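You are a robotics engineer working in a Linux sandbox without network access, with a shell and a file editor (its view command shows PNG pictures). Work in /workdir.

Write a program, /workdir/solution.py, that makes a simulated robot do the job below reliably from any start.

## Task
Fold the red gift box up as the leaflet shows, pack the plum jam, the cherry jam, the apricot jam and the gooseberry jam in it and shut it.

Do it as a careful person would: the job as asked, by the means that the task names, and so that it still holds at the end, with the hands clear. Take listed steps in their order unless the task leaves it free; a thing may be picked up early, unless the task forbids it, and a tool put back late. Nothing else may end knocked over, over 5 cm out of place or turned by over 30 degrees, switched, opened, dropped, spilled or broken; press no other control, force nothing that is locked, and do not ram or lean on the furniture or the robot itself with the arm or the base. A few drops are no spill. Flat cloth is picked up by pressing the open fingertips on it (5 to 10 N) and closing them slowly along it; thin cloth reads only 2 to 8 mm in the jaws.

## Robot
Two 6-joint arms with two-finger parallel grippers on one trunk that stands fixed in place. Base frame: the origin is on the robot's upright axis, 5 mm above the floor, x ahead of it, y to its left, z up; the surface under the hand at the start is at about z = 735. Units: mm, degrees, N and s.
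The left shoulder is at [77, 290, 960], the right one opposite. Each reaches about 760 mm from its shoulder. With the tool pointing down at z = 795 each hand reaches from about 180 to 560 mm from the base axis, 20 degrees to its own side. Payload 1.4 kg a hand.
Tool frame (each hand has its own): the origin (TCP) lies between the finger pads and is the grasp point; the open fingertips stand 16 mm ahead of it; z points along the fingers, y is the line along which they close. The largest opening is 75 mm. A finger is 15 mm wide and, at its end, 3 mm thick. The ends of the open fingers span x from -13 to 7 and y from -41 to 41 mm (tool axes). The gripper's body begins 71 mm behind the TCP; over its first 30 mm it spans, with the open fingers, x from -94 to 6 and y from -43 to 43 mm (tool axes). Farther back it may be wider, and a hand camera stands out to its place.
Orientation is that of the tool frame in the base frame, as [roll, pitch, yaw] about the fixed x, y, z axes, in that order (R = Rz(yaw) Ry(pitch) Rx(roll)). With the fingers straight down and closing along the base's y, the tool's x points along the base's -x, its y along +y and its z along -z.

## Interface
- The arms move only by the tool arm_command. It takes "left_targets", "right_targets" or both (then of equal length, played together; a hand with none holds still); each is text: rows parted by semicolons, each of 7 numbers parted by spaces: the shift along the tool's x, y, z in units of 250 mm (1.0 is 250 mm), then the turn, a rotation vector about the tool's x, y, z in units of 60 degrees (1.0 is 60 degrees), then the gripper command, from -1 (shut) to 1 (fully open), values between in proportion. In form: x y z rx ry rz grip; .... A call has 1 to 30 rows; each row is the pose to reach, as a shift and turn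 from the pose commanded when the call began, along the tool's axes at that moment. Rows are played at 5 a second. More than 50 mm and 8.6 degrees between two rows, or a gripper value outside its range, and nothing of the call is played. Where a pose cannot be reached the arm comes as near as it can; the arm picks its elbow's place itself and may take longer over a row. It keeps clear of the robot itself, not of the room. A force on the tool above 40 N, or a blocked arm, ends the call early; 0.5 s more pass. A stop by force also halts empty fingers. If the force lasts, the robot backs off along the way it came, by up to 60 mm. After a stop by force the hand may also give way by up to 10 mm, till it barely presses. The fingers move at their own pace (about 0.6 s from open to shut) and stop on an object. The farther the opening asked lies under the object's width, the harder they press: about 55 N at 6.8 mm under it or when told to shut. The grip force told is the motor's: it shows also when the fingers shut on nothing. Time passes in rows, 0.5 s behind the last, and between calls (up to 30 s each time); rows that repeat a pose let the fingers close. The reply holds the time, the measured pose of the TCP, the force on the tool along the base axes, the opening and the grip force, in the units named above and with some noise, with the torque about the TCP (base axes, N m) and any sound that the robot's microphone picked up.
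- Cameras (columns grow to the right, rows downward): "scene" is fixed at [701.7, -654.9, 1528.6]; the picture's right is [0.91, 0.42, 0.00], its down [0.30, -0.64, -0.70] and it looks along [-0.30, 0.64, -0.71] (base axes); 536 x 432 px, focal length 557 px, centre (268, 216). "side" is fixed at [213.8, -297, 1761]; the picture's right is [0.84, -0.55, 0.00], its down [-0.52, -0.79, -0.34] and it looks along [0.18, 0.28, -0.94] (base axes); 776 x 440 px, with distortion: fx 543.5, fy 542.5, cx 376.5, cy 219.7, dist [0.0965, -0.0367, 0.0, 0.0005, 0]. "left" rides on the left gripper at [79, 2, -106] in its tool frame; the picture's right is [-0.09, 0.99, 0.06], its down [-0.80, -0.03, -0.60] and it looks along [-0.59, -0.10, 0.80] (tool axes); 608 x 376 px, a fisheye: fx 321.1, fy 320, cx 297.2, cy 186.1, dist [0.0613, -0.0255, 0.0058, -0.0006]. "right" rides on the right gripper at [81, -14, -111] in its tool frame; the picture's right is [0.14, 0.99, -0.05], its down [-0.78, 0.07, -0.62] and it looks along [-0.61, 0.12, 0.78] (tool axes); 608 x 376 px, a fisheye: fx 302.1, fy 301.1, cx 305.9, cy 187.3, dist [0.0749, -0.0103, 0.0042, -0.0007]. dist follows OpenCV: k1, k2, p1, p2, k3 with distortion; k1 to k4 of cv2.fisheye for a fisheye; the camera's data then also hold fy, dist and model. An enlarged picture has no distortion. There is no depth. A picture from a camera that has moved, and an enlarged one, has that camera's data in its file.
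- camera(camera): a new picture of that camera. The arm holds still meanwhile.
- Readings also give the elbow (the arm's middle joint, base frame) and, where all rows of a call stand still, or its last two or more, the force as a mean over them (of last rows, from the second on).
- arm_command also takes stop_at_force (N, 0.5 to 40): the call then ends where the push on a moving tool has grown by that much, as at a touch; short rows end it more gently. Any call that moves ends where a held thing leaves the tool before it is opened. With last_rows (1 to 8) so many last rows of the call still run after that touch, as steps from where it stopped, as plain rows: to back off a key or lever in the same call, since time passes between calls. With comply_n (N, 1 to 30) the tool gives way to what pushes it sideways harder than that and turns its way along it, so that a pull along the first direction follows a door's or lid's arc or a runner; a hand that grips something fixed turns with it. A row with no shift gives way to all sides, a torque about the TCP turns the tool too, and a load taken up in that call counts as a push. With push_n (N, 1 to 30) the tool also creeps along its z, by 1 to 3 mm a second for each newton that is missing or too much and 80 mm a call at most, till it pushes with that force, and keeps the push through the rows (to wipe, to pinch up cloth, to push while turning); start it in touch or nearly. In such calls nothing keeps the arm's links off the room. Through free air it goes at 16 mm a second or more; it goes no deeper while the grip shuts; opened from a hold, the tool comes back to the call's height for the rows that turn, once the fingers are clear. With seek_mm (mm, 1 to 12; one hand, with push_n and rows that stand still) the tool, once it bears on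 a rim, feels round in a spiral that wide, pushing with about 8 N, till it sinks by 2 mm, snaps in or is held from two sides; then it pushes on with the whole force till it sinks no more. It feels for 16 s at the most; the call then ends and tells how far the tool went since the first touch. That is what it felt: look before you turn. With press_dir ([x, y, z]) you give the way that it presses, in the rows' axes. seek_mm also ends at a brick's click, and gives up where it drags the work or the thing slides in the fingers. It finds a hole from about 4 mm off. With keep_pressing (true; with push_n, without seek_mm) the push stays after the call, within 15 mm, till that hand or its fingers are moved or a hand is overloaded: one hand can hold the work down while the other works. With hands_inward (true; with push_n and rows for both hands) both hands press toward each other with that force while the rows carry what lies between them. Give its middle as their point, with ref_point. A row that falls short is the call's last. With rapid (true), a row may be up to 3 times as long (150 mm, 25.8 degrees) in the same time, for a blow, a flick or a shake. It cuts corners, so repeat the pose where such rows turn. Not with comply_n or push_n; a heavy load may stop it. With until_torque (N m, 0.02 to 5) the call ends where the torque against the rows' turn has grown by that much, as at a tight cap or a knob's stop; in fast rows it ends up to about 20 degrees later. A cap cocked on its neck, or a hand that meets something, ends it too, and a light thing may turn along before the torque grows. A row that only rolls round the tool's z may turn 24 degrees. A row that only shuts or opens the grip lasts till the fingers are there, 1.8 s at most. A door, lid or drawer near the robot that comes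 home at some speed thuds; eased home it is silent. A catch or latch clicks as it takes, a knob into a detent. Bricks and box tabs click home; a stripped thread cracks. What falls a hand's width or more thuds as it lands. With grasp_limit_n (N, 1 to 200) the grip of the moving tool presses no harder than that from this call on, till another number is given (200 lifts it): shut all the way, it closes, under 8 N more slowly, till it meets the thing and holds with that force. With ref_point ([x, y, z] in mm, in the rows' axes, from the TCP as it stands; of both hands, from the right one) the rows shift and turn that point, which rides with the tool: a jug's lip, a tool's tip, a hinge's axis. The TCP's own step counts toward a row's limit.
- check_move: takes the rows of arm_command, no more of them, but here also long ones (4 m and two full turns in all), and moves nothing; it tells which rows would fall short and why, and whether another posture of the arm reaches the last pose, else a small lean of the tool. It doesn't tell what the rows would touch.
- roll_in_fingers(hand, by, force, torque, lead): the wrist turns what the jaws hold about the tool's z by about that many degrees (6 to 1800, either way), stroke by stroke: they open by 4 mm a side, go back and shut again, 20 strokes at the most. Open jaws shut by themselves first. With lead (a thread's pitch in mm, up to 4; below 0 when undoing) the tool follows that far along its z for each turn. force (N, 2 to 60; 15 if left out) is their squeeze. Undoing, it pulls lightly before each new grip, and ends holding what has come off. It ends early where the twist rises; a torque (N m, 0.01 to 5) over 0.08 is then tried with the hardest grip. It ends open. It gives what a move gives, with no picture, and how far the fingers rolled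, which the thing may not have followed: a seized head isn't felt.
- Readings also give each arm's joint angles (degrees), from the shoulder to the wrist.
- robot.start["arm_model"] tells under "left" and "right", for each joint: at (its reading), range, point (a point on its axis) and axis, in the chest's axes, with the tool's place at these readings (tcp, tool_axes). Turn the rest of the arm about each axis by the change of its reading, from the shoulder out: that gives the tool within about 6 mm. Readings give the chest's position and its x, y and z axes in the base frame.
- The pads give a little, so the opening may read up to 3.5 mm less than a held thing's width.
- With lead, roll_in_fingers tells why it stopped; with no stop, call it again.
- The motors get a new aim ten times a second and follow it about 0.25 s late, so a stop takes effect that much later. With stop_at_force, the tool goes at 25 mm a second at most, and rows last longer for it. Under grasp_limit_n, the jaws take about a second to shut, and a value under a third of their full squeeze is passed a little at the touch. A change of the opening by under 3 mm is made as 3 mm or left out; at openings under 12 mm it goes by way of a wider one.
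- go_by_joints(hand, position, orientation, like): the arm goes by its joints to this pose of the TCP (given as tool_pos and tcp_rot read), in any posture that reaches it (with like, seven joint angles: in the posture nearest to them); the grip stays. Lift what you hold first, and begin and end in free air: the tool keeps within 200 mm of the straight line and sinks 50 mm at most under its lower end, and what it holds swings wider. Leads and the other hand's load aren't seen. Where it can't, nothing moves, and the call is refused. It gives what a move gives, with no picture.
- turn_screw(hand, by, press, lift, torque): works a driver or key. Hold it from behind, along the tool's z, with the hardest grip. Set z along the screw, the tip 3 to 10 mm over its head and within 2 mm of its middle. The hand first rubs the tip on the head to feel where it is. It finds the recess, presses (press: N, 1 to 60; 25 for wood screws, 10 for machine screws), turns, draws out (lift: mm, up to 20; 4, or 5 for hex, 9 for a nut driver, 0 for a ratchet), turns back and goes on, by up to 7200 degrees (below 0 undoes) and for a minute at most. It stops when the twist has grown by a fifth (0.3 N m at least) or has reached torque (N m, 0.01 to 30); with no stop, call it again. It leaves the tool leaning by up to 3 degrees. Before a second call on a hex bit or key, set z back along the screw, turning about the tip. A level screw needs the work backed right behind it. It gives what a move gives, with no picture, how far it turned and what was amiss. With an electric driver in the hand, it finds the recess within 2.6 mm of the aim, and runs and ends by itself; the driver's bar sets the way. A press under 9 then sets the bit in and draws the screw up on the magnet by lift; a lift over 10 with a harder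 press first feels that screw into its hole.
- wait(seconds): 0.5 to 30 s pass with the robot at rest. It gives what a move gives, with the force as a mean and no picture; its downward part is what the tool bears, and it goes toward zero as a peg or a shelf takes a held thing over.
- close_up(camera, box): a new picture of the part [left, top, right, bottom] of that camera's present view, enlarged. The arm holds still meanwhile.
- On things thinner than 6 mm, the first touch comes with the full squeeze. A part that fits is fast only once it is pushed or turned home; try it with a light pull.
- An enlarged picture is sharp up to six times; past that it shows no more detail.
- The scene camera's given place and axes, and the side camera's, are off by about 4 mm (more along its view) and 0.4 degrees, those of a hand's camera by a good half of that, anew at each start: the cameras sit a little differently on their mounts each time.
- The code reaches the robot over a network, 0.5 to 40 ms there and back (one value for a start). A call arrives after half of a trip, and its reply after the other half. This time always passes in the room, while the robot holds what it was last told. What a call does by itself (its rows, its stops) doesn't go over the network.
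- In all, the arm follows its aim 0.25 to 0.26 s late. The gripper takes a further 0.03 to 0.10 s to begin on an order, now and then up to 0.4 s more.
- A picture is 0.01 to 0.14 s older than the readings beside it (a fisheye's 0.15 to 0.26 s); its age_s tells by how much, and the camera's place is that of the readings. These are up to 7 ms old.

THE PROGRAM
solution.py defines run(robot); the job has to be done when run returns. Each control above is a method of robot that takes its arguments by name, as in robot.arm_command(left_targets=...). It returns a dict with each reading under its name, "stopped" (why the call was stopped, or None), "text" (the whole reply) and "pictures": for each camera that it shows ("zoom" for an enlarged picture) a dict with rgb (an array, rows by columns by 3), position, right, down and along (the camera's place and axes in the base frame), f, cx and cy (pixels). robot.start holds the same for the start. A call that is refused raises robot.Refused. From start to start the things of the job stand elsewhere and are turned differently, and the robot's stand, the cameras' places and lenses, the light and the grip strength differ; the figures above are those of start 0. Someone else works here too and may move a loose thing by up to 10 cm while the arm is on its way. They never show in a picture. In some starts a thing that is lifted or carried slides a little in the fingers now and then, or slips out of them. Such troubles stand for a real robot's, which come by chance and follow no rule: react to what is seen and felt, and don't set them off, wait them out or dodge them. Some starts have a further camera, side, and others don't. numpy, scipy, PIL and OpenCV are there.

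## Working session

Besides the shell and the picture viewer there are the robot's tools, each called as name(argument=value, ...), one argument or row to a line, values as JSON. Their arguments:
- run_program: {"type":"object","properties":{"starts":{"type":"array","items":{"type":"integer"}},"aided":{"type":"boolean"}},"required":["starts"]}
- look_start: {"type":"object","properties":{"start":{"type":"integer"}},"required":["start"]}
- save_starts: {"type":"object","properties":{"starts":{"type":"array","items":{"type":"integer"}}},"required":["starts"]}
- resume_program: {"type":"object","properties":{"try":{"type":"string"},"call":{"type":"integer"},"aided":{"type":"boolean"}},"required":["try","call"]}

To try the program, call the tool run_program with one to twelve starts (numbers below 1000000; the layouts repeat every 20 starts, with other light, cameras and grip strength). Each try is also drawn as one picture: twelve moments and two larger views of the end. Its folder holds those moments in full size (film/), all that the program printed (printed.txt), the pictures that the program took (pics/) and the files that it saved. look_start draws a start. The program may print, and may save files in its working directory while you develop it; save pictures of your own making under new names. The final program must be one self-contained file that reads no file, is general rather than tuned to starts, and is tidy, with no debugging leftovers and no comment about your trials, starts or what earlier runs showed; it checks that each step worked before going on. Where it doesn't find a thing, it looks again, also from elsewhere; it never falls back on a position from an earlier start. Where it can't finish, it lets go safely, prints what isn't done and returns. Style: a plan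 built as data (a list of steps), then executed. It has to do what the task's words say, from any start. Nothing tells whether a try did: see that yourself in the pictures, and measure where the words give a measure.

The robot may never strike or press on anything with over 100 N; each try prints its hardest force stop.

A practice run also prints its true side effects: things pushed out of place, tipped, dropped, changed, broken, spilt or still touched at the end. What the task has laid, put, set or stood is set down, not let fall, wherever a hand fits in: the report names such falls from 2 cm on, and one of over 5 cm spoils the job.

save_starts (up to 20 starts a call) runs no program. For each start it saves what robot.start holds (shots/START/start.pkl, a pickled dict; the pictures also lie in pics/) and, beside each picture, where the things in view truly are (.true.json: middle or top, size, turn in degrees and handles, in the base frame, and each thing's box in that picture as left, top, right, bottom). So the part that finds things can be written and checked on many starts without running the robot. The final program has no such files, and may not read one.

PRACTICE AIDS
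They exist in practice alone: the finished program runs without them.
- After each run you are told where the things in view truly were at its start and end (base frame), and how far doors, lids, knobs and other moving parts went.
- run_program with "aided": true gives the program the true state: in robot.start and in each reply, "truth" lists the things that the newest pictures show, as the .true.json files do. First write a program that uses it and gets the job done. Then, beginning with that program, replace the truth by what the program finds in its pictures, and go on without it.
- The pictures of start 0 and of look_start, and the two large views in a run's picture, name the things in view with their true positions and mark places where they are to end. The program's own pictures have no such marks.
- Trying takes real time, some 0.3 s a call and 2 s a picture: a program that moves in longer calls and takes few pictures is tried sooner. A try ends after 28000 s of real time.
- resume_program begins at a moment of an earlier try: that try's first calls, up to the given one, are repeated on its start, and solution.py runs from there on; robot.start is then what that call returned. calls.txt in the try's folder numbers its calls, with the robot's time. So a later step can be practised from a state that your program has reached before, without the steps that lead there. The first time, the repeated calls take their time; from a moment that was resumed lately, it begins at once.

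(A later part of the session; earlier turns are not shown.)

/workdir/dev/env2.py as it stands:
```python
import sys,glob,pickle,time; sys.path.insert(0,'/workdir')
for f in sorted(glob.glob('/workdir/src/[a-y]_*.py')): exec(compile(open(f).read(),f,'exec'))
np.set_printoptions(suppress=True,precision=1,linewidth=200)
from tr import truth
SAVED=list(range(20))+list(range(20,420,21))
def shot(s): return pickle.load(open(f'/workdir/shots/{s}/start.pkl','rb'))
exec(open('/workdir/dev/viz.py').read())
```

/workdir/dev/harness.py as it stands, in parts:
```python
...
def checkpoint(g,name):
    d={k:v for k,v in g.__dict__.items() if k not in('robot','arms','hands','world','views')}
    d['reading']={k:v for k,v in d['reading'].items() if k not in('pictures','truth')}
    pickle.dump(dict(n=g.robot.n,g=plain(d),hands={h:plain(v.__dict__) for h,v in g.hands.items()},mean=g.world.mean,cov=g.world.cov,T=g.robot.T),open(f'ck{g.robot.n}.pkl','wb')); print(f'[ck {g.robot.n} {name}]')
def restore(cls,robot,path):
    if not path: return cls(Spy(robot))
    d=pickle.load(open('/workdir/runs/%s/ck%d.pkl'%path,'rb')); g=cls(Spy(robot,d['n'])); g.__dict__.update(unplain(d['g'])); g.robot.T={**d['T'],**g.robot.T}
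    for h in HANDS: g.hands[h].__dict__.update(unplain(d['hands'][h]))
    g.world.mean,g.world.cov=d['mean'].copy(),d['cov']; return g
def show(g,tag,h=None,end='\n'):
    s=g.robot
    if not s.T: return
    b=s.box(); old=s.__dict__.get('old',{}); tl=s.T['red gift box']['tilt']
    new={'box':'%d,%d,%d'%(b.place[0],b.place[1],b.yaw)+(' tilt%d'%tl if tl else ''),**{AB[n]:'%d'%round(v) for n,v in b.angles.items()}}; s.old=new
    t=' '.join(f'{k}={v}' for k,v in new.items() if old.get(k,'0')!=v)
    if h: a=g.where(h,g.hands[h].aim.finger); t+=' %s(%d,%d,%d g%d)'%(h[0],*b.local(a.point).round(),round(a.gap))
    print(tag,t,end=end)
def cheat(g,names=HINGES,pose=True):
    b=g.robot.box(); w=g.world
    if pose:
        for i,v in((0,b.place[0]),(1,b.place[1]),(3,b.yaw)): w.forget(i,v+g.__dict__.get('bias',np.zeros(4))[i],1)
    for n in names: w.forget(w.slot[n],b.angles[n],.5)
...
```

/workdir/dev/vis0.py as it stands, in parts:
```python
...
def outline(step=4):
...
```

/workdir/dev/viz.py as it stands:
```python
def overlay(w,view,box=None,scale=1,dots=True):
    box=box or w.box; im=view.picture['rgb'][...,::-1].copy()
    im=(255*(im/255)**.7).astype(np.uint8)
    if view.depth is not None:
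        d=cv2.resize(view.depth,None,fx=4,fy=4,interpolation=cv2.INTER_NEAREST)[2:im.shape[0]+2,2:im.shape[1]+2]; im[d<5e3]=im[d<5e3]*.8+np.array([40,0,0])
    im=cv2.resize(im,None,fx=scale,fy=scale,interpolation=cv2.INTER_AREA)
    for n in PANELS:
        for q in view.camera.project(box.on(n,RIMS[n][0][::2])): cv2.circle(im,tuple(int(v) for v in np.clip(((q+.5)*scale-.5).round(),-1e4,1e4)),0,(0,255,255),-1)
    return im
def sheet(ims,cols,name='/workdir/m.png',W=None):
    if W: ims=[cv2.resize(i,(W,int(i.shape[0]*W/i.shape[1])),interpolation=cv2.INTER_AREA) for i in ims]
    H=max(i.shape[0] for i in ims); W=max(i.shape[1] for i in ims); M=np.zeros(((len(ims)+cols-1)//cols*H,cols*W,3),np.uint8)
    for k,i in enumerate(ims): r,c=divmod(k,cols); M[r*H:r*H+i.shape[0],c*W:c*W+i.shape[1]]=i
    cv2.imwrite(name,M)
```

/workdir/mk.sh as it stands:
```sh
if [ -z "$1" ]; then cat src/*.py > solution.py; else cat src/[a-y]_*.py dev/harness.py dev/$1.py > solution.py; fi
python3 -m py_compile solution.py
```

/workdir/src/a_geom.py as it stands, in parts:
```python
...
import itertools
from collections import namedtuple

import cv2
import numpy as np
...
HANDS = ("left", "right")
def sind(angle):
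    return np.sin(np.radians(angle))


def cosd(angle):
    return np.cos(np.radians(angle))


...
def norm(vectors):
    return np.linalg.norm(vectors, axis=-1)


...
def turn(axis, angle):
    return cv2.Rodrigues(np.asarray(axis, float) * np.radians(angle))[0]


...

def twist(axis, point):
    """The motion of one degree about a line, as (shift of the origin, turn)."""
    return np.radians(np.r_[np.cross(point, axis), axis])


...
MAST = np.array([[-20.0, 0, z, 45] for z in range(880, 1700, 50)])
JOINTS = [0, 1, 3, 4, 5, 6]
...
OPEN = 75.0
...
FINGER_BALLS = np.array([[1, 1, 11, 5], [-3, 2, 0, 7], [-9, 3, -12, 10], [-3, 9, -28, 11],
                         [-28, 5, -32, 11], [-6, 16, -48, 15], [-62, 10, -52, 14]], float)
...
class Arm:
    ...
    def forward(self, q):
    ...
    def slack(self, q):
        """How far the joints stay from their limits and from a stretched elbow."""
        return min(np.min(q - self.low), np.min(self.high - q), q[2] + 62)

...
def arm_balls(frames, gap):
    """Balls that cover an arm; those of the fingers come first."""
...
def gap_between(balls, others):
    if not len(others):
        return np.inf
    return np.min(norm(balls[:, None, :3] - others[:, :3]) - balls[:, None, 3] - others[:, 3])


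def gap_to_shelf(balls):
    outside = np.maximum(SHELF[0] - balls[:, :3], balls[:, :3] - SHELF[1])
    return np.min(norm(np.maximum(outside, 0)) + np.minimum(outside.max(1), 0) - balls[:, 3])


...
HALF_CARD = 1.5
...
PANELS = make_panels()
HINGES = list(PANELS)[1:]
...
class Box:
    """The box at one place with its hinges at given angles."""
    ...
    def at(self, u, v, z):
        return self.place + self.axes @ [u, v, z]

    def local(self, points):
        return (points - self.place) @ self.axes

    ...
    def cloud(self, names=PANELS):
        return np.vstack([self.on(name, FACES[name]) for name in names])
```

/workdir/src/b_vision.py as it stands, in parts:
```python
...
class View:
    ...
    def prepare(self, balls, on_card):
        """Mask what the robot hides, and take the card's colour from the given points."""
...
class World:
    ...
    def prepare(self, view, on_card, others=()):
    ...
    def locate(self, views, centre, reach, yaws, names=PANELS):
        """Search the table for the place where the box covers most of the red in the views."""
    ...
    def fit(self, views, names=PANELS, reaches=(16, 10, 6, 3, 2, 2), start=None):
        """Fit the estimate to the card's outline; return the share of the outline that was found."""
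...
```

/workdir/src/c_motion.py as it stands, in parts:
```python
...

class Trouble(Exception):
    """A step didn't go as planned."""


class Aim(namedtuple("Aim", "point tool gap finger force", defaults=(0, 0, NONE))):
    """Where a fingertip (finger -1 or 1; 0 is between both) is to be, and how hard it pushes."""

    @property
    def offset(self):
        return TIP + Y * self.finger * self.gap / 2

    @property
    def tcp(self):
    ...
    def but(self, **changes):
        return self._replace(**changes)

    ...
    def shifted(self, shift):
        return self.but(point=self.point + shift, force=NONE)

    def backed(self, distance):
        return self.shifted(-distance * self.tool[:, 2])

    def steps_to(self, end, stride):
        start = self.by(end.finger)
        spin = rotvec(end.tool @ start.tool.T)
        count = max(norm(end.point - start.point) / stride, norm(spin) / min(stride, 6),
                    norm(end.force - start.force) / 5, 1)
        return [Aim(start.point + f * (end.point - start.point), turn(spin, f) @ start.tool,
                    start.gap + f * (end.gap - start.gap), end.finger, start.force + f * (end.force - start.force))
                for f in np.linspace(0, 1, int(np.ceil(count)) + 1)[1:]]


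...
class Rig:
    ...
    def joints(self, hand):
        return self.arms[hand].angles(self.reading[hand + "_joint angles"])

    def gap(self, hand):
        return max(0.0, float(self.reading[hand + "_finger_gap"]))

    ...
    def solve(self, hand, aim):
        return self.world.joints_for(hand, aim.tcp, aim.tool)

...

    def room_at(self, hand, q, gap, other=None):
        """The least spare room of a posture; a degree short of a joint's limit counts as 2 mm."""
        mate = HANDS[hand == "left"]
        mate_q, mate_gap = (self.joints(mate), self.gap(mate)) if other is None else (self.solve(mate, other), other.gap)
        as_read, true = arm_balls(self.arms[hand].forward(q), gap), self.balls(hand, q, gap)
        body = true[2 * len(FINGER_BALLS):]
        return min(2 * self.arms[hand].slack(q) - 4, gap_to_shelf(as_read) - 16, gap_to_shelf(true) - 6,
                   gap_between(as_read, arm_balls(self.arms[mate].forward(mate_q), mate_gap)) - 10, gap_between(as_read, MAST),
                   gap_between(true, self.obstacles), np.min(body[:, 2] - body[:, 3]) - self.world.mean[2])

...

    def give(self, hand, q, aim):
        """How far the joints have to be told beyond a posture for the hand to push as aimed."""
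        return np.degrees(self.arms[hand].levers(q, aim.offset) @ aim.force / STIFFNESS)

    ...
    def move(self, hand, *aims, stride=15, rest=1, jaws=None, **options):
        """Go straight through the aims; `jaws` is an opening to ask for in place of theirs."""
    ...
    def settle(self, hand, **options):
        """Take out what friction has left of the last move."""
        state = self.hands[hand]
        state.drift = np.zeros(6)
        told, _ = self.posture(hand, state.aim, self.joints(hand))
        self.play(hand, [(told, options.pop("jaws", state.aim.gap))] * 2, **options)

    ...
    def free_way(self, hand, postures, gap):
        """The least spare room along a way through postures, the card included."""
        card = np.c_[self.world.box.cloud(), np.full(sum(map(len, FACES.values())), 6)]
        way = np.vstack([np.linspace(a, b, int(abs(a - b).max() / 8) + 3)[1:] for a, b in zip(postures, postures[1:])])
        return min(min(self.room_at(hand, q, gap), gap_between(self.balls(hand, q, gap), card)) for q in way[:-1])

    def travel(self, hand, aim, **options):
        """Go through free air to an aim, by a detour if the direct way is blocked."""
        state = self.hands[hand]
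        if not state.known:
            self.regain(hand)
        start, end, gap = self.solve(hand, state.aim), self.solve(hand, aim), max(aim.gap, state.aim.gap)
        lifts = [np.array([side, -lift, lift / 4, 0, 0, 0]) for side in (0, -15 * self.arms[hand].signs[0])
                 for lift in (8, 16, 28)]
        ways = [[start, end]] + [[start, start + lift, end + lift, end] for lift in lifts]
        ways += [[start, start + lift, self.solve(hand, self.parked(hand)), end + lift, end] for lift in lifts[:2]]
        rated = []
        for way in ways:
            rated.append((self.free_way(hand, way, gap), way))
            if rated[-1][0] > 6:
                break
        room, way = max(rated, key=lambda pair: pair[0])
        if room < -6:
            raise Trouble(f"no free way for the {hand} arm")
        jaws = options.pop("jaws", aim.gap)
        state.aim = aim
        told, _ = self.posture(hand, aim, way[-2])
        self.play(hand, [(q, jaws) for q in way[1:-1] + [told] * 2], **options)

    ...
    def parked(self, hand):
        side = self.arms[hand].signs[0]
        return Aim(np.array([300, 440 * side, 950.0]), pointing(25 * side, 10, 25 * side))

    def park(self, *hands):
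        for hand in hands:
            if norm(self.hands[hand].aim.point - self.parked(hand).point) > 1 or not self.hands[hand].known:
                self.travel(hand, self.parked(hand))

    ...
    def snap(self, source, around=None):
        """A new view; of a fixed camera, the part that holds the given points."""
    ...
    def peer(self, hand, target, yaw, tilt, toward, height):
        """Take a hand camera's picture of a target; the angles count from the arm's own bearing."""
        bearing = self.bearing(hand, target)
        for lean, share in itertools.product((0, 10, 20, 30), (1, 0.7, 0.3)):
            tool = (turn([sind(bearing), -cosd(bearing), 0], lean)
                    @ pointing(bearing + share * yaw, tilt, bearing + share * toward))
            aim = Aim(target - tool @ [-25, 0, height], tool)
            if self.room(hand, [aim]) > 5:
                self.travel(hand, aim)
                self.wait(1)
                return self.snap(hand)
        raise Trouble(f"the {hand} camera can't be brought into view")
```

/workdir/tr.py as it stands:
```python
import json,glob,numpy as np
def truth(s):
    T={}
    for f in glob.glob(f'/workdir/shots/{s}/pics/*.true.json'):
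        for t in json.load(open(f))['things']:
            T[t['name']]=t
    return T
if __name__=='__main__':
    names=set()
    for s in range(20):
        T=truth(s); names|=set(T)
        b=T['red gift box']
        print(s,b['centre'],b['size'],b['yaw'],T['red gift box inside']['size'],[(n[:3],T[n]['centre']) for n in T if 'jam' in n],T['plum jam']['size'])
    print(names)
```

View /workdir/m.png

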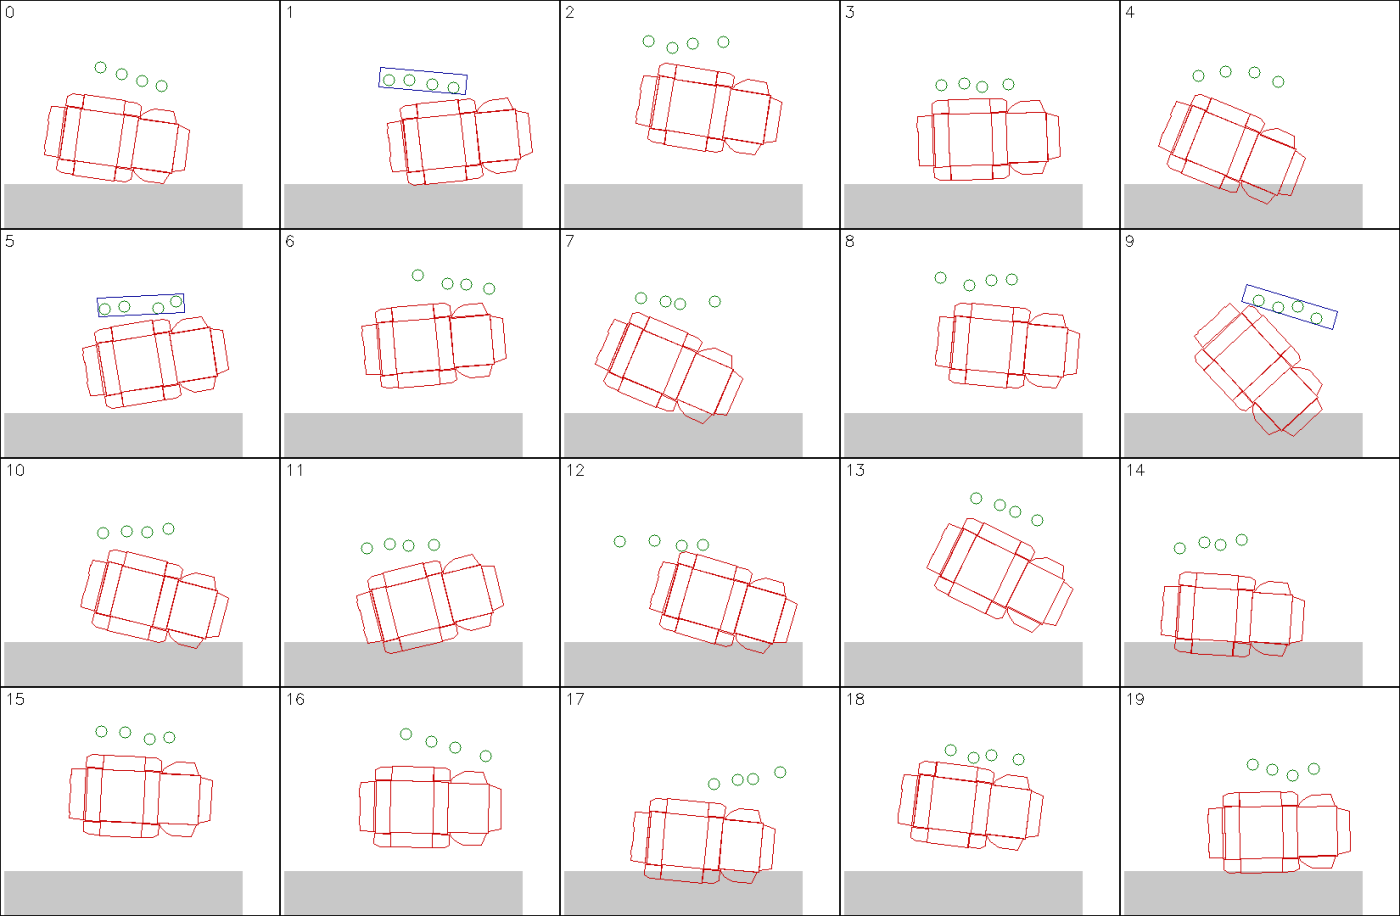

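```bash
cd /workdir && cat > src/d_watch.py <<'E'
# ---------------------------------------------------------------- looking

class Watcher(Rig):
    """The robot, keeping track of the box and the jars."""

    # Offset along the blank, yaw, tilt, way of the tilt and height of the views that gauge an arm.
    GAUGE_VIEWS = [(0, 0, 15, 0, 230), (0, 80, 25, 70, 190), (40, 35, 40, 0, 170),
                   (30, 60, 25, -60, 200), (0, -80, 25, -70, 190), (-40, -60, 25, 60, 200)]

    def survey(self):
        """Find the flat blank, and gauge the cameras and both arms on its outline."""
        world = self.world
        self.park(*HANDS)
        views = [self.snap(source) for source in self.fixed]
        table = np.array(list(itertools.product(range(150, 560, 10), range(-450, 350, 10), [world.mean[2]])))
        for view in views:
            world.prepare(view, table)
        if world.locate(views, table.mean(0), 300, range(-180, 180, 5)) < 0.3:
            raise Trouble("the blank isn't in sight")
        prior = world.mean.copy(), world.cov.copy()
        views = [self.snap(source, world.box.cloud()) for source in self.fixed]
        for view in views:
            world.prepare(view, world.box.cloud())
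        world.fit(views)
        for hand in HANDS:
            box = world.box
            middle = min((20, -90), key=lambda v: norm(box.at(0, v, 0) - self.arms[hand].foot))
            for along, *angles in self.GAUGE_VIEWS:
                with suppress(NoRoom):
                    views.append(self.peer(hand, box.at(0, middle + along, 0), *angles))
                    world.prepare(views[-1], world.box.cloud())
                    world.fit(views[-1:], reaches=(25, 16, 10, 6, 3, 2))
            self.park(hand)
        start = world.mean.copy()
        world.mean, world.cov = prior
        if world.fit(views, reaches=(6, 4, 3, 2, 1.5), start=start) < 0.85:
            raise Trouble("the pictures of the blank don't agree")
        self.table_edge = world.box.cloud()[:, 0].min() - 8


E
python3 - <<'E'
p='/workdir/src/a_geom.py'; s=open(p).read()
s=s.replace("from collections import namedtuple\n","from collections import namedtuple\nfrom contextlib import suppress\n")
s=s.replace('''def twist(axis''','''def closing(along):
    """A tool that points down and closes along a level direction."""
    return np.column_stack([np.cross(Z, along), along, -Z])


def leaning(toward, angle):
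    """The turn that leans the body of an upright tool toward a level direction."""
    return turn(np.cross(Z, toward), angle)


def twist(axis''')
open(p,'w').write(s)
p='/workdir/src/c_motion.py'; s=open(p).read()
s=s.replace('''class Aim(''','''class NoRoom(Trouble):
    """An arm can't get where it is needed."""


class Aim(''')
s=s.replace('raise Trouble(f"no free way','raise NoRoom(f"no free way').replace('raise Trouble(f"the {hand} camera','raise NoRoom(f"the {hand} camera')
open(p,'w').write(s)
E
cat > src/e_fold.py <<'E'
# ---------------------------------------------------------------- folding

WALL = 51.3
SPAN = 71.5  # between the anchored fingertip and the edge that the other one pinches


class Pinch(namedtuple("Pinch", "hand anchor out finger pitch")):
    """One fingertip pins the card at `anchor`; the other, farther `out`, lifts an edge as the hand rolls."""

    def aim(self, roll, gap=OPEN, press=0, height=0):
        tool = leaning(-self.out, roll) @ turn(self.out, self.pitch) @ closing(-self.finger * self.out)
        return Aim(self.anchor + height * Z, tool, gap, self.finger, -press * Z)

    def sketch(self):
        return [self.aim(-3, press=30), self.aim(-3, height=60), self.aim(45, 60, 30), self.aim(40, 20, 30)]


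class Folder(Watcher):
    """The robot, folding card."""

    def best(self, ways):
        """Of several ways to do a thing, the one with the most room."""
        room, way = max(((min(self.room(way.hand, way.sketch()), 15) - 0.01 * k, way) for k, way in enumerate(ways)),
                        key=lambda pair: pair[0])
        if room < 0:
            raise NoRoom("the arms have no room for it")
        return way

    def side_pinches(self, box, name, inset):
        out = box.axes @ PANELS[name].out
        return [Pinch(hand, box.at(0, along, HALF_CARD) + (91.5 - inset) * out, out, finger, pitch)
                for pitch in (0, 10, -10, 20, -20) for along in (0, 30, -30, 50, -50) for hand in HANDS for finger in (1, -1)]

    def pin(self, pinch, roll):
        self.park(HANDS[pinch.hand == "left"])
        self.travel(pinch.hand, pinch.aim(roll, height=70), grasp_limit_n=200)
        self.move(pinch.hand, pinch.aim(roll, height=8))
        self.settle(pinch.hand)
        self.move(pinch.hand, pinch.aim(roll), pinch.aim(roll, press=30), stride=4)

    def roll(self, pinch, rolls, squeeze, least=0):
        """Roll about the pinned fingertip while the jaws squeeze; stop if they close below `least`."""
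        for roll in rolls:
            self.move(pinch.hand, pinch.aim(roll, self.gap(pinch.hand), 30), rest=0, jaws=0, grasp_limit_n=squeeze)
            self.trace(roll, pinch.hand)
            if self.gap(pinch.hand) < least:
                break

    def unpin(self, pinch):
        aim = self.hands[pinch.hand].aim.but(gap=OPEN)
        self.move(pinch.hand, aim, grasp_limit_n=200)
        self.move(pinch.hand, aim.shifted(4 * Z), aim.backed(25).shifted(35 * Z))

    def trace(self, tag, hand):
        pass


E
cat > dev/x2.py <<'E'
class J(Folder):
    def trace(s,tag,h): show(s,'%s:'%(round(tag) if not isinstance(tag,str) else tag),h,end=' |')
def run(robot):
    g=restore(J,robot,None); w=g.world
    g.survey(); b=g.robot.box(); g.bias=w['box']-np.r_[b.place,b.yaw]; print(g.bias); checkpoint(g,'surveyed')
    for name in('right side','left side'):
        for k in range(3):
            cheat(g); th=w[name]; inset=SPAN-WALL*cosd(th)-1.5*sind(th)
            p=g.best(g.side_pinches(w.box,name,inset)); print('\n',name,p.hand,p.finger,p.pitch,w.box.local(p.anchor))
            g.pin(p,-3 if k==0 else 0); g.trace('pin',p.hand)
            if k==0: g.roll(p,[-3,-3],10); g.roll(p,[0,3,6,9,12,16,20,25,30,35,40,45,50],16,45)
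            elif k==1: g.roll(p,[0,0],10); g.roll(p,[10,20,30,40,50],16,30)
            else: g.roll(p,[0,10,20,30,35,40,40,40],16)
            g.unpin(p); g.trace('rest',p.hand)
        checkpoint(g,name)
E
python3 - <<'E'
p='/workdir/src/c_motion.py'; s=open(p).read()
s=s.replace("norm(end.force - start.force) / 5, 1)","norm(end.force - start.force) / 5, abs(end.gap - start.gap) / 15, 1)")
open(p,'w').write(s)
E
sh mk.sh x2
```

```text
(no output)
```

run_program(
  starts=[16],
  aided=true,
)

```text
start 16: the program crashed; ended at 69 s after 46 calls; force stops 0; side effects: none; picture: runs/028_start16/film.png
truly, at the start (base frame, mm): red gift box middle [386.0, -31.0, 736.0], turned 179.0 degrees; plum jam middle [597.0, -182.0, 763.0], turned 37.0 degrees; red gift box inside top [386.0, -33.0, 738.0], turned 179.0 degrees; cherry jam middle [645.0, -10.0, 763.0], turned -122.0 degrees; apricot jam middle [617.0, -100.0, 763.0], turned 0.0 degrees; gooseberry jam middle [566.0, -290.0, 763.0], turned -155.0 degrees; red gift box right front ear middle [272.0, 74.0, 736.0], turned to -0.0 degrees (shut 90.0, open 0.0); red gift box lid middle [381.0, -230.0, 736.0], turned to 0.0 degrees (shut 90.0, open 0.0); red gift box right side middle [269.0, -28.0, 736.0], turned to 0.0 degrees (shut 90.0, open 0.0); red gift box back wall middle [384.0, -133.0, 736.0], turned to -0.0 degrees (shut 90.0, open 0.0); red gift box left lid wing middle [488.0, -236.0, 736.0], turned to 0.0 degrees (shut 90.0, open 0.0); red gift box lid flap middle [379.0, -323.0, 736.0], turned to 0.0 degrees (shut 90.0, open 0.0); red gift box right lid wing middle [275.0, -231.0, 736.0], turned to 0.0 degrees (shut 90.0, open 0.0); red gift box front wall middle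 [389.0, 71.0, 736.0], turned to -0.0 degrees (shut 90.0, open 0.0); red gift box wall top middle [390.0, 100.0, 736.0], turned to -0.0 degrees (shut 90.0, open 0.0); red gift box left back ear middle [501.0, -136.0, 736.0], turned to 0.0 degrees (shut 90.0, open 0.0)
truly, at the end (base frame, mm): red gift box middle [386.0, -31.0, 736.0], turned 179.0 degrees; plum jam middle [597.0, -182.0, 763.0], turned 37.0 degrees; red gift box inside top [386.0, -33.0, 738.0], turned 179.0 degrees; cherry jam middle [645.0, -10.0, 763.0], turned -122.0 degrees; apricot jam middle [617.0, -100.0, 763.0], turned 0.0 degrees; gooseberry jam middle [566.0, -290.0, 763.0], turned -155.0 degrees; red gift box lid flap middle [379.0, -323.0, 736.0], turned to 0.0 degrees (shut 90.0, open 0.0); red gift box right lid wing middle [275.0, -231.0, 736.0], turned to 0.0 degrees (shut 90.0, open 0.0); red gift box lid middle [381.0, -230.0, 736.0], turned to 0.0 degrees (shut 90.0, open 0.0); red gift box left lid wing middle [488.0, -236.0, 736.0], turned to 0.0 degrees (shut 90.0, open 0.0); red gift box right back ear middle [267.0, -130.0, 736.0], turned to 0.0 degrees (shut 90.0, open 0.0); red gift box inner wall middle [390.0, 128.0, 736.0], turned to -0.0 degrees (shut 90.0, open 0.0); red gift box back wall middle [384.0, -133.0, 736.0], turned to -0.0 degrees (shut 90.0, open 0.0); red gift box wall top middle [390.0, 100.0, 736.0], turned to -0.0 degrees (shut 90.0, open 0.0); red gift box right front ear middle [272.0, 74.0, 736.0], turned to -0.0 degrees (shut 90.0, open 0.0); red gift box left back ear middle [501.0, -136.0, 736.0], turned to 0.0 degrees (shut 90.0, open 0.0)
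truly, parts that move: red gift box right front ear turns from 90 (shut) to 0 (open) degrees: -0 at the start, -0 to -0 on the way, -0 at the end; red gift box lid turns from 90 (shut) to 0 (open) degrees: 0 at the start, 0 to 0 on the way, 0 at the end; red gift box right side turns from 90 (shut) to 0 (open) degrees: 0 at the start, 0 to 0 on the way, 0 at the end; red gift box back wall turns from 90 (shut) to 0 (open) degrees: -0 at the start, -0 to -0 on the way, -0 at the end; red gift box left lid wing turns from 90 (shut) to 0 (open) degrees: 0 at the start, 0 to 0 on the way, 0 at the end; red gift box lid flap turns from 90 (shut) to 0 (open) degrees: 0 at the start, 0 to 0 on the way, 0 at the end; red gift box right lid wing turns from 90 (shut) to 0 (open) degrees: 0 at the start, 0 to 0 on the way, 0 at the end; red gift box front wall turns from 90 (shut) to 0 (open) degrees: -0 at the start, -0 to -0 on the way, -0 at the end
[ 0.   3.   0.2 -0.5]
[ck 46 surveyed]
Traceback (most recent call last):
  File "solution.py", line 1013, in run
    p=g.best(g.side_pinches(w.box,name,inset)); print('\n',name,p.hand,p.finger,p.pitch,w.box.local(p.anchor))
  File "solution.py", line 917, in best
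    raise NoRoom("the arms have no room for it")
<run_path>.NoRoom: the arms have no room for it
```

```bash
cd /workdir && cat >> dev/env2.py <<'E'

class Fake:
    def __init__(s,n=16): s.start=shot(n)
def offline(cls,n=16):
    g=cls(Fake(n)); g.world.mean[2]=736.
    for h in HANDS:
        q=g.solve(h,g.parked(h)); r=np.zeros(7); r[JOINTS]=q*g.arms[h].signs+[0,0,90,90,90,0]; g.reading[h+'_joint angles']=r
    return g
FLAT={n:0 for n in HINGES}
def why(g,h,aims,other=None):
    for a in aims:
      q0=g.solve(h,a)
      for q in([q0,q0+g.give(h,q0,a)] if a.force.any() else [q0]):
        r=arm_balls(g.arms[h].forward(q),a.gap); body=r[14:]; m=HANDS[h=='left']
        o=arm_balls(g.arms[m].forward(g.solve(m,other) if other else g.joints(m)),other.gap if other else 0)
        print(h[0],q.round(),'slack %d shelf %d mate %d table %d'%(g.arms[h].slack(q),gap_to_shelf(r),gap_between(r,o),np.min(body[:,2]-body[:,3])-736))
E
cat > dev/an23.py <<'E'
exec(open('/workdir/dev/env2.py').read())
g=offline(Folder); B=Box([386,-31,736],-1.5,FLAT); print(g.arms['left'].low,g.arms['left'].high,g.arms['right'].low,g.arms['right'].high)
for n in('right side','left side'):
  for p in g.side_pinches(B,n,20)[:4]: print(n,p.finger); why(g,p.hand,p.sketch()[::2])
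E
python3 dev/an23.py
```

```text
[-148.  -88.  -88. -178.  -88. -118.] [173. 118.  85.  -2.  88. 118.] [-173.  -88.  -88. -178.  -88. -118.] [148. 118.  85.  -2.  88. 118.]
right side 1
l [ 61.  48.   1. -50.   3. -31.] slack 48 shelf 45 mate 197 table 61
l [ 61.  57.   5. -52.  -8. -30.] slack 50 shelf 37 mate 207 table -14
l [ 46.  91. -76.  21. -30. -55.] slack -22 shelf 45 mate 264 table 39
l [ 46.  99. -74.  -5. -24. -60.] slack -12 shelf 30 mate 313 table -59
right side -1
l [ 54.  36.  24. -62.   2. 142.] slack -24 shelf 45 mate 209 table 61
l [ 54.  45.  29. -50.   1. 142.] slack -23 shelf 8 mate 270 table 0
l [ 38.  74. -40.   5. -25. 118.] slack -6 shelf 45 mate 299 table 39
l [ 38.  82. -37. -14. -12. 123.] slack -5 shelf 45 mate 349 table -55
right side 1
r [ -48.   29.   36.  -68.   -2. -139.] slack -21 shelf 45 mate 252 table 61
r [ -48.   37.   41.  -56.   -1. -139.] slack -20 shelf 0 mate 299 table 13
r [ -32.   64.  -19.   -5.   23. -115.] slack 3 shelf 45 mate 337 table 39
r [ -32.   71.  -17.  -25.   10. -120.] slack -2 shelf 45 mate 379 table -41
right side -1
r [-57.  40.  16. -58.  -3.  32.] slack 55 shelf 45 mate 241 table 61
r [-57.  48.  20. -60.   8.  32.] slack 57 shelf 30 mate 251 table 1
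r [-41.  79. -50.   8.  28.  57.] slack -10 shelf 45 mate 306 table 39
r [-41.  86. -48. -18.  23.  63.] slack 13 shelf 45 mate 341 table -54
left side 1
l [ 33.  85. -73. -10.  -2. 122.] slack -10 shelf 45 mate 341 table 61
l [ 33.  95. -68. -13.   9. 122.] slack -5 shelf 42 mate 386 table -57
l [  45.   45.   20. -102.   29.  123.] slack -5 shelf 45 mate 298 table 39
l [ 45.  56.  27. -76.  23. 118.] slack 0 shelf 45 mate 342 table -60
left side -1
l [ 40.  87. -76.  -8.  -2. -51.] slack -14 shelf 45 mate 328 table 59
l [ 40.  96. -72. -20.  -3. -51.] slack -10 shelf 40 mate 344 table -46
l [ 52.  56.  -3. -86.  33. -49.] slack 54 shelf 45 mate 259 table 39
l [ 52.  66.   3. -73.  17. -44.] slack 52 shelf 45 mate 279 table -77
left side 1
r [-35.  87. -76.  -8.   2.  54.] slack -14 shelf 45 mate 375 table 61
r [-35.  96. -72. -19.   3.  54.] slack -10 shelf 40 mate 376 table -43
r [-47.  48.  13. -95. -32.  51.] slack 55 shelf 45 mate 303 table 39
r [-47.  58.  18. -81. -16.  46.] slack 60 shelf 45 mate 318 table -60
left side -1
r [ -27.   65.  -33.  -30.    1. -118.] slack 0 shelf 45 mate 396 table 61
r [ -27.   75.  -29.  -34.   -9. -118.] slack 0 shelf 45 mate 423 table -39
r [ -38.   40.   32. -111.  -27. -120.] slack -2 shelf 45 mate 337 table 39
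r [ -38.   50.   38.  -83.  -22. -115.] slack 3 shelf 45 mate 376 table -46
```

```bash
cd /workdir && python3 - <<'E'
p='/workdir/src/c_motion.py'; s=open(p).read()
old=s[s.index("    def room_at("):s.index("    def give(")]
s=s.replace(old,'''    def mate_balls(self, hand, aim=None):
        mate = other(hand)
        q, gap = (self.joints(mate), self.gap(mate)) if aim is None else (self.solve(mate, aim), aim.gap)
        return arm_balls(self.arms[mate].forward(q), gap)

    def allowance(self, hand, q, gap, mate):
        """How far a posture is from being refused; a degree short of a joint's limit counts as 2 mm."""
        balls = arm_balls(self.arms[hand].forward(q), gap)
        return min(2 * self.arms[hand].slack(q) - 4, gap_to_shelf(balls) - 16,
                   gap_between(balls, mate) - 10, gap_between(balls, MAST))

    def room_at(self, hand, q, gap, mate):
        balls = self.balls(hand, q, gap)
        body = balls[2 * len(FINGER_BALLS):]
        return min(self.allowance(hand, q, gap, mate), gap_to_shelf(balls) - 6,
                   gap_between(balls, self.obstacles), np.min(body[:, 2] - body[:, 3]) - self.world.mean[2])

    def room(self, hand, aims, beside=None):
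        """The least spare room at some aims, with the other hand where it is or `beside`."""
        least, mate = np.inf, self.mate_balls(hand, beside)
        for aim in aims:
            q = self.solve(hand, aim)
            least = min(least, self.room_at(hand, q, aim.gap, mate))
            if aim.force.any():
                least = min(least, self.allowance(hand, q + self.give(hand, q, aim), aim.gap, mate))
            if least < -15:
                break
        return least

''')
s=s.replace('''        return min(min(self.room_at(hand, q, gap), gap''','''        mate = self.mate_balls(hand)
        return min(min(self.room_at(hand, q, gap, mate), gap''')
s=s.replace('''class Trouble(''','''def other(hand):
    return HANDS[hand == "left"]


class Trouble(''')
open(p,'w').write(s)
p='/workdir/src/e_fold.py'; s=open(p).read()
s=s.replace("self.aim(45, 60, 30), self.aim(40, 20, 30)]","self.aim(40, 60, 15), self.aim(35, 20, 15)]")
s=s.replace('HANDS[pinch.hand == "left"]','other(pinch.hand)')
s=s.replace("self.gap(pinch.hand), 30), rest=0","self.gap(pinch.hand), np.interp(roll, (10, 35), (30, 16))), rest=0")
open(p,'w').write(s)
E
cat > dev/x2.py <<'E'
class J(Folder):
    def trace(s,tag,h): show(s,'%s:'%(round(tag) if not isinstance(tag,str) else tag),h,end=' |')
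def run(robot):
    g=restore(J,robot,('028_start16',46)); w=g.world
    for name in('right side',):
        for k in range(3):
            cheat(g); th=w[name]; inset=SPAN-WALL*cosd(th)-1.5*sind(th)
            p=g.best(g.side_pinches(w.box,name,inset)); print('\n',name,p.hand,p.finger,p.pitch,w.box.local(p.anchor))
            g.pin(p,-3 if k==0 else 0); g.trace('pin',p.hand)
            if k==0: g.roll(p,[-3,-3],10); g.roll(p,[0,3,6,9,12,16],16,45); g.roll(p,[20,25,30,35,40],11,45)
            elif k==1: g.roll(p,[0,0],10); g.roll(p,[10,20,30,40],12,30)
            else: g.roll(p,[0,10,20,30,35,35,35,35],12)
            g.unpin(p); g.trace('rest',p.hand)
            checkpoint(g,name)
E
sh mk.sh x2
cat > dev/an23.py <<'E'
exec(open('/workdir/dev/env2.py').read())
g=offline(Folder)
for n in('right side','left side'):
 for yaw in(-20,0,20):
  print(n,yaw)
  for y in(-150,-75,0,75,150):
    print(y,[round(max(g.room(p.hand,p.sketch()) for p in g.side_pinches(Box([x,y,736],yaw,FLAT),n,22))) for x in range(290,450,20)])
E
time python3 dev/an23.py
```

```text
right side -20
-150 [-22, -8, 8, 18, 25, 22, 29, 28]
-75 [-22, -12, 2, 12, 22, 26, 29, 29]
0 [-22, -16, -6, 6, 15, 22, 29, 29]
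75 [-28, -15, -6, 5, 11, 11, 22, 27]
150 [-21, -8, 7, 11, 11, 16, 12, 19]
right side 0
-150 [-49, -29, -20, -4, 11, 11, 9, 11]
-75 [-49, -29, -20, -4, 7, 13, 16, 13]
0 [-49, -29, -20, -5, 2, 7, 15, 13]
75 [-49, -29, -20, -4, 7, 13, 16, 13]
150 [-49, -29, -20, -4, 11, 11, 9, 11]
right side 20
-150 [-21, -8, 7, 11, 11, 16, 12, 19]
-75 [-28, -15, -6, 5, 11, 11, 22, 27]
0 [-22, -16, -6, 6, 15, 22, 29, 29]
75 [-22, -12, 2, 12, 22, 26, 29, 29]
150 [-22, -8, 8, 18, 25, 22, 29, 28]
left side -20
-150 [29, 29, 29, 29, 29, 29, 29, 29]
-75 [29, 29, 29, 29, 29, 29, 29, 29]
0 [29, 29, 29, 29, 29, 29, 29, 29]
75 [29, 29, 29, 29, 29, 29, 29, 26]
150 [29, 29, 29, 29, 29, 29, 29, 14]
left side 0
-150 [29, 29, 29, 29, 29, 29, 29, 29]
-75 [29, 29, 29, 29, 29, 29, 29, 29]
0 [29, 29, 29, 29, 29, 29, 24, 11]
75 [29, 29, 29, 29, 29, 29, 29, 29]
150 [29, 29, 29, 29, 29, 29, 29, 29]
left side 20
-150 [29, 29, 29, 29, 29, 29, 29, 14]
-75 [29, 29, 29, 29, 29, 29, 29, 26]
0 [29, 29, 29, 29, 29, 29, 29, 29]
75 [29, 29, 29, 29, 29, 29, 29, 29]
150 [29, 29, 29, 29, 29, 29, 29, 29]
real	0m45.458s
user	0m45.593s
sys	0m0.040s
```

resume_program(
  try="028_start16",
  call=46,
  aided=true,
)

```text
start 16: the program ran to its end; ended at 136 s after 43 calls; force stops 0; side effects: none; picture: runs/029_start16/film.png
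truly, at the start (base frame, mm): red gift box middle [386.0, -31.0, 736.0], turned 179.0 degrees; plum jam middle [597.0, -182.0, 763.0], turned 37.0 degrees; red gift box inside top [386.0, -33.0, 738.0], turned 179.0 degrees; cherry jam middle [645.0, -10.0, 763.0], turned -122.0 degrees; apricot jam middle [617.0, -100.0, 763.0], turned 0.0 degrees; gooseberry jam middle [566.0, -290.0, 763.0], turned -155.0 degrees; red gift box right front ear middle [272.0, 74.0, 736.0], turned to -0.0 degrees (shut 90.0, open 0.0); red gift box lid middle [381.0, -230.0, 736.0], turned to 0.0 degrees (shut 90.0, open 0.0); red gift box right side middle [269.0, -28.0, 736.0], turned to 0.0 degrees (shut 90.0, open 0.0); red gift box back wall middle [384.0, -133.0, 736.0], turned to -0.0 degrees (shut 90.0, open 0.0); red gift box left lid wing middle [488.0, -236.0, 736.0], turned to 0.0 degrees (shut 90.0, open 0.0); red gift box lid flap middle [379.0, -323.0, 736.0], turned to 0.0 degrees (shut 90.0, open 0.0); red gift box right lid wing middle [275.0, -231.0, 736.0], turned to 0.0 degrees (shut 90.0, open 0.0); red gift box front wall middle [389.0, 71.0, 736.0], turned to -0.0 degrees (shut 90.0, open 0.0); red gift box wall top middle [390.0, 100.0, 736.0], turned to -0.0 degrees (shut 90.0, open 0.0); red gift box left back ear middle [501.0, -136.0, 736.0], turned to 0.0 degrees (shut 90.0, open 0.0)
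truly, at the end (base frame, mm): red gift box middle [406.0, -32.0, 736.0], turned 177.0 degrees; plum jam middle [597.0, -182.0, 763.0], turned 37.0 degrees; red gift box inside top [406.0, -33.0, 738.0], turned 177.0 degrees; cherry jam middle [645.0, -10.0, 763.0], turned -122.0 degrees; apricot jam middle [617.0, -100.0, 763.0], turned 0.0 degrees; gooseberry jam middle [566.0, -290.0, 763.0], turned -155.0 degrees; red gift box right side middle [293.0, -26.0, 750.0], turned to 32.3 degrees (shut 90.0, open 0.0); red gift box right front ear middle [298.0, 76.0, 750.0], turned to 0.0 degrees (shut 90.0, open 0.0); red gift box right back ear middle [288.0, -128.0, 750.0], turned to 0.0 degrees (shut 90.0, open 0.0); red gift box front wall middle [411.0, 71.0, 736.0], turned to 0.1 degrees (shut 90.0, open 0.0); red gift box wall top middle [412.0, 100.0, 736.0], turned to -0.0 degrees (shut 90.0, open 0.0); red gift box back wall middle [401.0, -134.0, 736.0], turned to 0.0 degrees (shut 90.0, open 0.0); red gift box inner wall middle [413.0, 128.0, 736.0], turned to -0.0 degrees (shut 90.0, open 0.0); red gift box left side middle [523.0, -37.0, 736.0], turned to 0.0 degrees (shut 90.0, open 0.0); red gift box right lid wing middle [290.0, -229.0, 736.0], turned to 0.0 degrees (shut 90.0, open 0.0); red gift box left front ear middle [528.0, 66.0, 736.0], turned to 0.0 degrees (shut 90.0, open 0.0)
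truly, parts that move: red gift box right front ear turns from 90 (shut) to 0 (open) degrees: -0 at the start, -0 to -0 on the way, 0 at the end; red gift box lid turns from 90 (shut) to 0 (open) degrees: 0 at the start, -0.1 to 0 on the way, -0 at the end; red gift box right side turns from 90 (shut) to 0 (open) degrees: 0 at the start, 0 to 63 on the way, 32.3 at the end; red gift box back wall turns from 90 (shut) to 0 (open) degrees: -0 at the start, -0 to 0.1 on the way, 0 at the end; red gift box left lid wing turns from 90 (shut) to 0 (open) degrees: 0 at the start, 0 to 0 on the way, 0 at the end; red gift box lid flap turns from 90 (shut) to 0 (open) degrees: 0 at the start, 0 to 0 on the way, 0 at the end; red gift box right lid wing turns from 90 (shut) to 0 (open) degrees: 0 at the start, 0 to 0 on the way, 0 at the end; red gift box front wall turns from 90 (shut) to 0 (open) degrees: -0 at the start, -0 to 0.1 on the way, 0.1 at the end

 right side left 1 20 [-71.3 -30.    1.5]
pin: box=386,-31,-1 l(-77,-18,-6 g75) |-3:  l(-79,-18,-6 g73) |-3:  l(-78,-18,-6 g73) |0: RS=1 l(-76,-17,-6 g73) |3: RS=6 l(-76,-18,-6 g73) |6: RS=10 l(-75,-18,-5 g73) |9: RS=14 l(-75,-19,-5 g72) |12: RS=19 l(-75,-19,-5 g72) |16: RS=25 l(-73,-21,-2 g71) |20: RS=30 l(-70,-24,1 g70) |25: box=385,-31,-1 RS=10 l(-70,-25,2 g51) |30: box=384,-31,-1 l(-70,-26,3 g33) |rest:  l(-60,-17,55 g74) |[ck 63 right side]

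 right side left 1 20 [-70.7 -30.    1.5]
pin:  l(-77,-19,-6 g74) |0:  l(-78,-19,-6 g72) |0: RS=11 l(-77,-19,-6 g72) |10: RS=25 l(-79,-20,-5 g68) |20: RS=40 l(-74,-25,1 g65) |30: box=393,-31,-2 RS=41 l(-91,-26,3 g47) |40: RS=52 l(-90,-27,3 g46) |rest: box=394,-31,-2 RS=23 l(-51,-30,45 g75) |[ck 75 right side]

 right side left 1 20 [-67.8  -0.    1.5]
pin:  l(-75,11,-6 g75) |0:  l(-76,10,-6 g71) |10: RS=39 l(-74,10,-5 g68) |20: RS=55 l(-68,5,2 g64) |30: box=402,-31,-2 RS=63 l(-82,4,4 g50) |35: box=406,-32,-3 RS=62 l(-89,4,3 g44) |35: RS=63 l(-90,4,3 g44) |35:  l(-90,4,3 g44) |35:  l(-90,4,3 g44) |rest: RS=32 l(-68,13,53 g75) |[ck 89 right side]
```

```bash
cd /workdir && python3 - <<'E'
p='/workdir/src/e_fold.py'; s=open(p).read()
s=s.replace("self.finger, -press * Z)","self.finger, -press * (Z + 0.2 * self.out))")
s=s.replace("self.aim(40, 60, 15), self.aim(35, 20, 15)]","self.aim(40, 60, 26), self.aim(35, 20, 26)]")
s=s.replace("(30, 16)))","(30, 26)))").replace("SPAN = 71.5","SPAN = 69.0")
old=s[s.index("        room, way = max("):s.index("    def side_pinches")]
s=s.replace(old,'''        rated = []
        for way in ways:
            rated.append((self.room(way.hand, way.sketch()), way))
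            if rated[-1][0] > 6:
                break
        room, way = max(rated, key=lambda pair: pair[0])
        if room < 0:
            raise NoRoom("the arms have no room for it")
        return way

''')
open(p,'w').write(s)
E
cat > dev/x2.py <<'E'
class J(Folder):
    def trace(s,tag,h): show(s,'%s:'%(round(tag) if not isinstance(tag,str) else tag),h,end=' |')
def run(robot):
    g=restore(J,robot,('028_start16',46)); w=g.world
    for name in('right side','left side'):
        for k in range(3):
            cheat(g); th=w[name]; inset=SPAN-WALL*cosd(th)-1.5*sind(th)
            p=g.best(g.side_pinches(w.box,name,inset)); print('\n',name,p.hand,p.finger,p.pitch,w.box.local(p.anchor))
            g.pin(p,-3 if k==0 else -1); g.trace('pin',p.hand)
            if k==0: g.roll(p,[-3,-3],10); g.roll(p,[0,3,6,9,12,16],15,45); g.roll(p,[20,25,30,35],11,45)
            elif k==1: g.roll(p,[-1,-1],8); g.roll(p,[10,20,30,37,43],8,30)
            else: g.roll(p,[0,0,0,10,20,30,35,35,35],10)
            g.unpin(p); g.trace('rest',p.hand)
            checkpoint(g,name)
E
sh mk.sh x2
```

```text
(no output)
```

resume_program(
  try="028_start16",
  call=46,
  aided=true,
)

```text
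start 16: the program crashed; ended at 93 s after 16 calls; force stops 1, the hardest at 40 N; side effects: jam box is still touched; picture: runs/030_start16/film.png
truly, at the start (base frame, mm): red gift box middle [386.0, -31.0, 736.0], turned 179.0 degrees; plum jam middle [597.0, -182.0, 763.0], turned 37.0 degrees; red gift box inside top [386.0, -33.0, 738.0], turned 179.0 degrees; cherry jam middle [645.0, -10.0, 763.0], turned -122.0 degrees; apricot jam middle [617.0, -100.0, 763.0], turned 0.0 degrees; gooseberry jam middle [566.0, -290.0, 763.0], turned -155.0 degrees; red gift box right front ear middle [272.0, 74.0, 736.0], turned to -0.0 degrees (shut 90.0, open 0.0); red gift box lid middle [381.0, -230.0, 736.0], turned to 0.0 degrees (shut 90.0, open 0.0); red gift box right side middle [269.0, -28.0, 736.0], turned to 0.0 degrees (shut 90.0, open 0.0); red gift box back wall middle [384.0, -133.0, 736.0], turned to -0.0 degrees (shut 90.0, open 0.0); red gift box left lid wing middle [488.0, -236.0, 736.0], turned to 0.0 degrees (shut 90.0, open 0.0); red gift box lid flap middle [379.0, -323.0, 736.0], turned to 0.0 degrees (shut 90.0, open 0.0); red gift box right lid wing middle [275.0, -231.0, 736.0], turned to 0.0 degrees (shut 90.0, open 0.0); red gift box front wall middle [389.0, 71.0, 736.0], turned to -0.0 degrees (shut 90.0, open 0.0); red gift box wall top middle [390.0, 100.0, 736.0], turned to -0.0 degrees (shut 90.0, open 0.0); red gift box left back ear middle [501.0, -136.0, 736.0], turned to 0.0 degrees (shut 90.0, open 0.0)
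truly, at the end (base frame, mm): red gift box middle [389.0, -31.0, 736.0], turned 178.0 degrees; plum jam middle [597.0, -182.0, 763.0], turned 37.0 degrees; red gift box inside top [389.0, -33.0, 738.0], turned 178.0 degrees; cherry jam middle [645.0, -10.0, 763.0], turned -122.0 degrees; apricot jam middle [617.0, -100.0, 763.0], turned 0.0 degrees; gooseberry jam middle [566.0, -290.0, 763.0], turned -155.0 degrees; red gift box right side middle [273.0, -28.0, 744.0], turned to 16.9 degrees (shut 90.0, open 0.0); red gift box right front ear middle [276.0, 74.0, 744.0], turned to 0.0 degrees (shut 90.0, open 0.0); red gift box right back ear middle [271.0, -130.0, 744.0], turned to 0.0 degrees (shut 90.0, open 0.0); red gift box front wall middle [392.0, 71.0, 736.0], turned to 0.1 degrees (shut 90.0, open 0.0); red gift box back wall middle [386.0, -134.0, 736.0], turned to 0.1 degrees (shut 90.0, open 0.0); red gift box wall top middle [392.0, 100.0, 737.0], turned to -0.0 degrees (shut 90.0, open 0.0); red gift box inner wall middle [393.0, 128.0, 737.0], turned to -0.0 degrees (shut 90.0, open 0.0); red gift box right lid wing middle [277.0, -231.0, 736.0], turned to 0.0 degrees (shut 90.0, open 0.0); red gift box left side middle [506.0, -34.0, 736.0], turned to 0.0 degrees (shut 90.0, open 0.0); red gift box lid middle [384.0, -231.0, 736.0], turned to -0.1 degrees (shut 90.0, open 0.0)
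truly, parts that move: red gift box right front ear turns from 90 (shut) to 0 (open) degrees: -0 at the start, -0 to -0 on the way, 0 at the end; red gift box lid turns from 90 (shut) to 0 (open) degrees: 0 at the start, -0.1 to 0 on the way, -0.1 at the end; red gift box right side turns from 90 (shut) to 0 (open) degrees: 0 at the start, 0 to 40.2 on the way, 16.9 at the end; red gift box back wall turns from 90 (shut) to 0 (open) degrees: -0 at the start, -0 to 0.1 on the way, 0.1 at the end; red gift box left lid wing turns from 90 (shut) to 0 (open) degrees: 0 at the start, 0 to 0 on the way, 0 at the end; red gift box lid flap turns from 90 (shut) to 0 (open) degrees: 0 at the start, 0 to 0 on the way, 0 at the end; red gift box right lid wing turns from 90 (shut) to 0 (open) degrees: 0 at the start, 0 to 0 on the way, 0 at the end; red gift box front wall turns from 90 (shut) to 0 (open) degrees: -0 at the start, -0 to 0.1 on the way, 0.1 at the end

 right side right -1 0 [-73.8  -0.    1.5]
pin: box=386,-31,-1 r(-78,1,-6 g75) |-3: box=384,-31,-1 r(-79,1,-6 g68) |-3:  r(-76,4,-3 g68) |0: RS=2 r(-75,4,-3 g68) |3: RS=6 r(-75,4,-2 g68) |6: RS=10 r(-74,4,-2 g68) |9: RS=14 r(-73,4,-2 g67) |12: RS=19 r(-73,3,-2 g67) |16: RS=24 r(-72,3,-2 g66) |20: RS=30 r(-72,3,-2 g66) |25: box=385,-31,-1 RS=36 r(-73,4,-2 g62) |30: box=387,-31,-1 RS=40 r(-77,4,-2 g58) |Traceback (most recent call last):
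  File "<frozen runpy>", line 203, in _run_module_as_main
  File "<frozen runpy>", line 88, in _run_code
  File "solution.py", line 1032, in run
    if k==0: g.roll(p,[-3,-3],10); g.roll(p,[0,3,6,9,12,16],15,45); g.roll(p,[20,25,30,35],11,45)
                                                                    ~~~~~~^^^^^^^^^^^^^^^^^^^^^^^
  File "solution.py", line 953, in roll
    self.move(pinch.hand, pinch.aim(roll, self.gap(pinch.hand), np.interp(roll, (10, 35), (30, 26))), rest=0, jaws=0, grasp_limit_n=squeeze)
    ~~~~~~~~~^^^^^^^^^^^^^^^^^^^^^^^^^^^^^^^^^^^^^^^^^^^^^^^^^^^^^^^^^^^^^^^^^^^^^^^^^^^^^^^^^^^^^^^^^^^^^^^^^^^^^^^^^^^^^^^^^^^^^^^^^^^^^^^
  File "solution.py", line 761, in move
    self.play(hand, rows + rows[-1:] * rest, **options)
    ~~~~~~~~~^^^^^^^^^^^^^^^^^^^^^^^^^^^^^^^^^^^^^^^^^^
  File "solution.py", line 744, in play
    raise Trouble(f"the {hand} arm stopped: {reply['stopped'] or 'out of reach'}")
<run_path>.Trouble: the right arm stopped: stopped in row 1 (right hand): the force on the tool passed its limit at 40 N (the readings are from after the stop); the commanded pose is now the measured one
```

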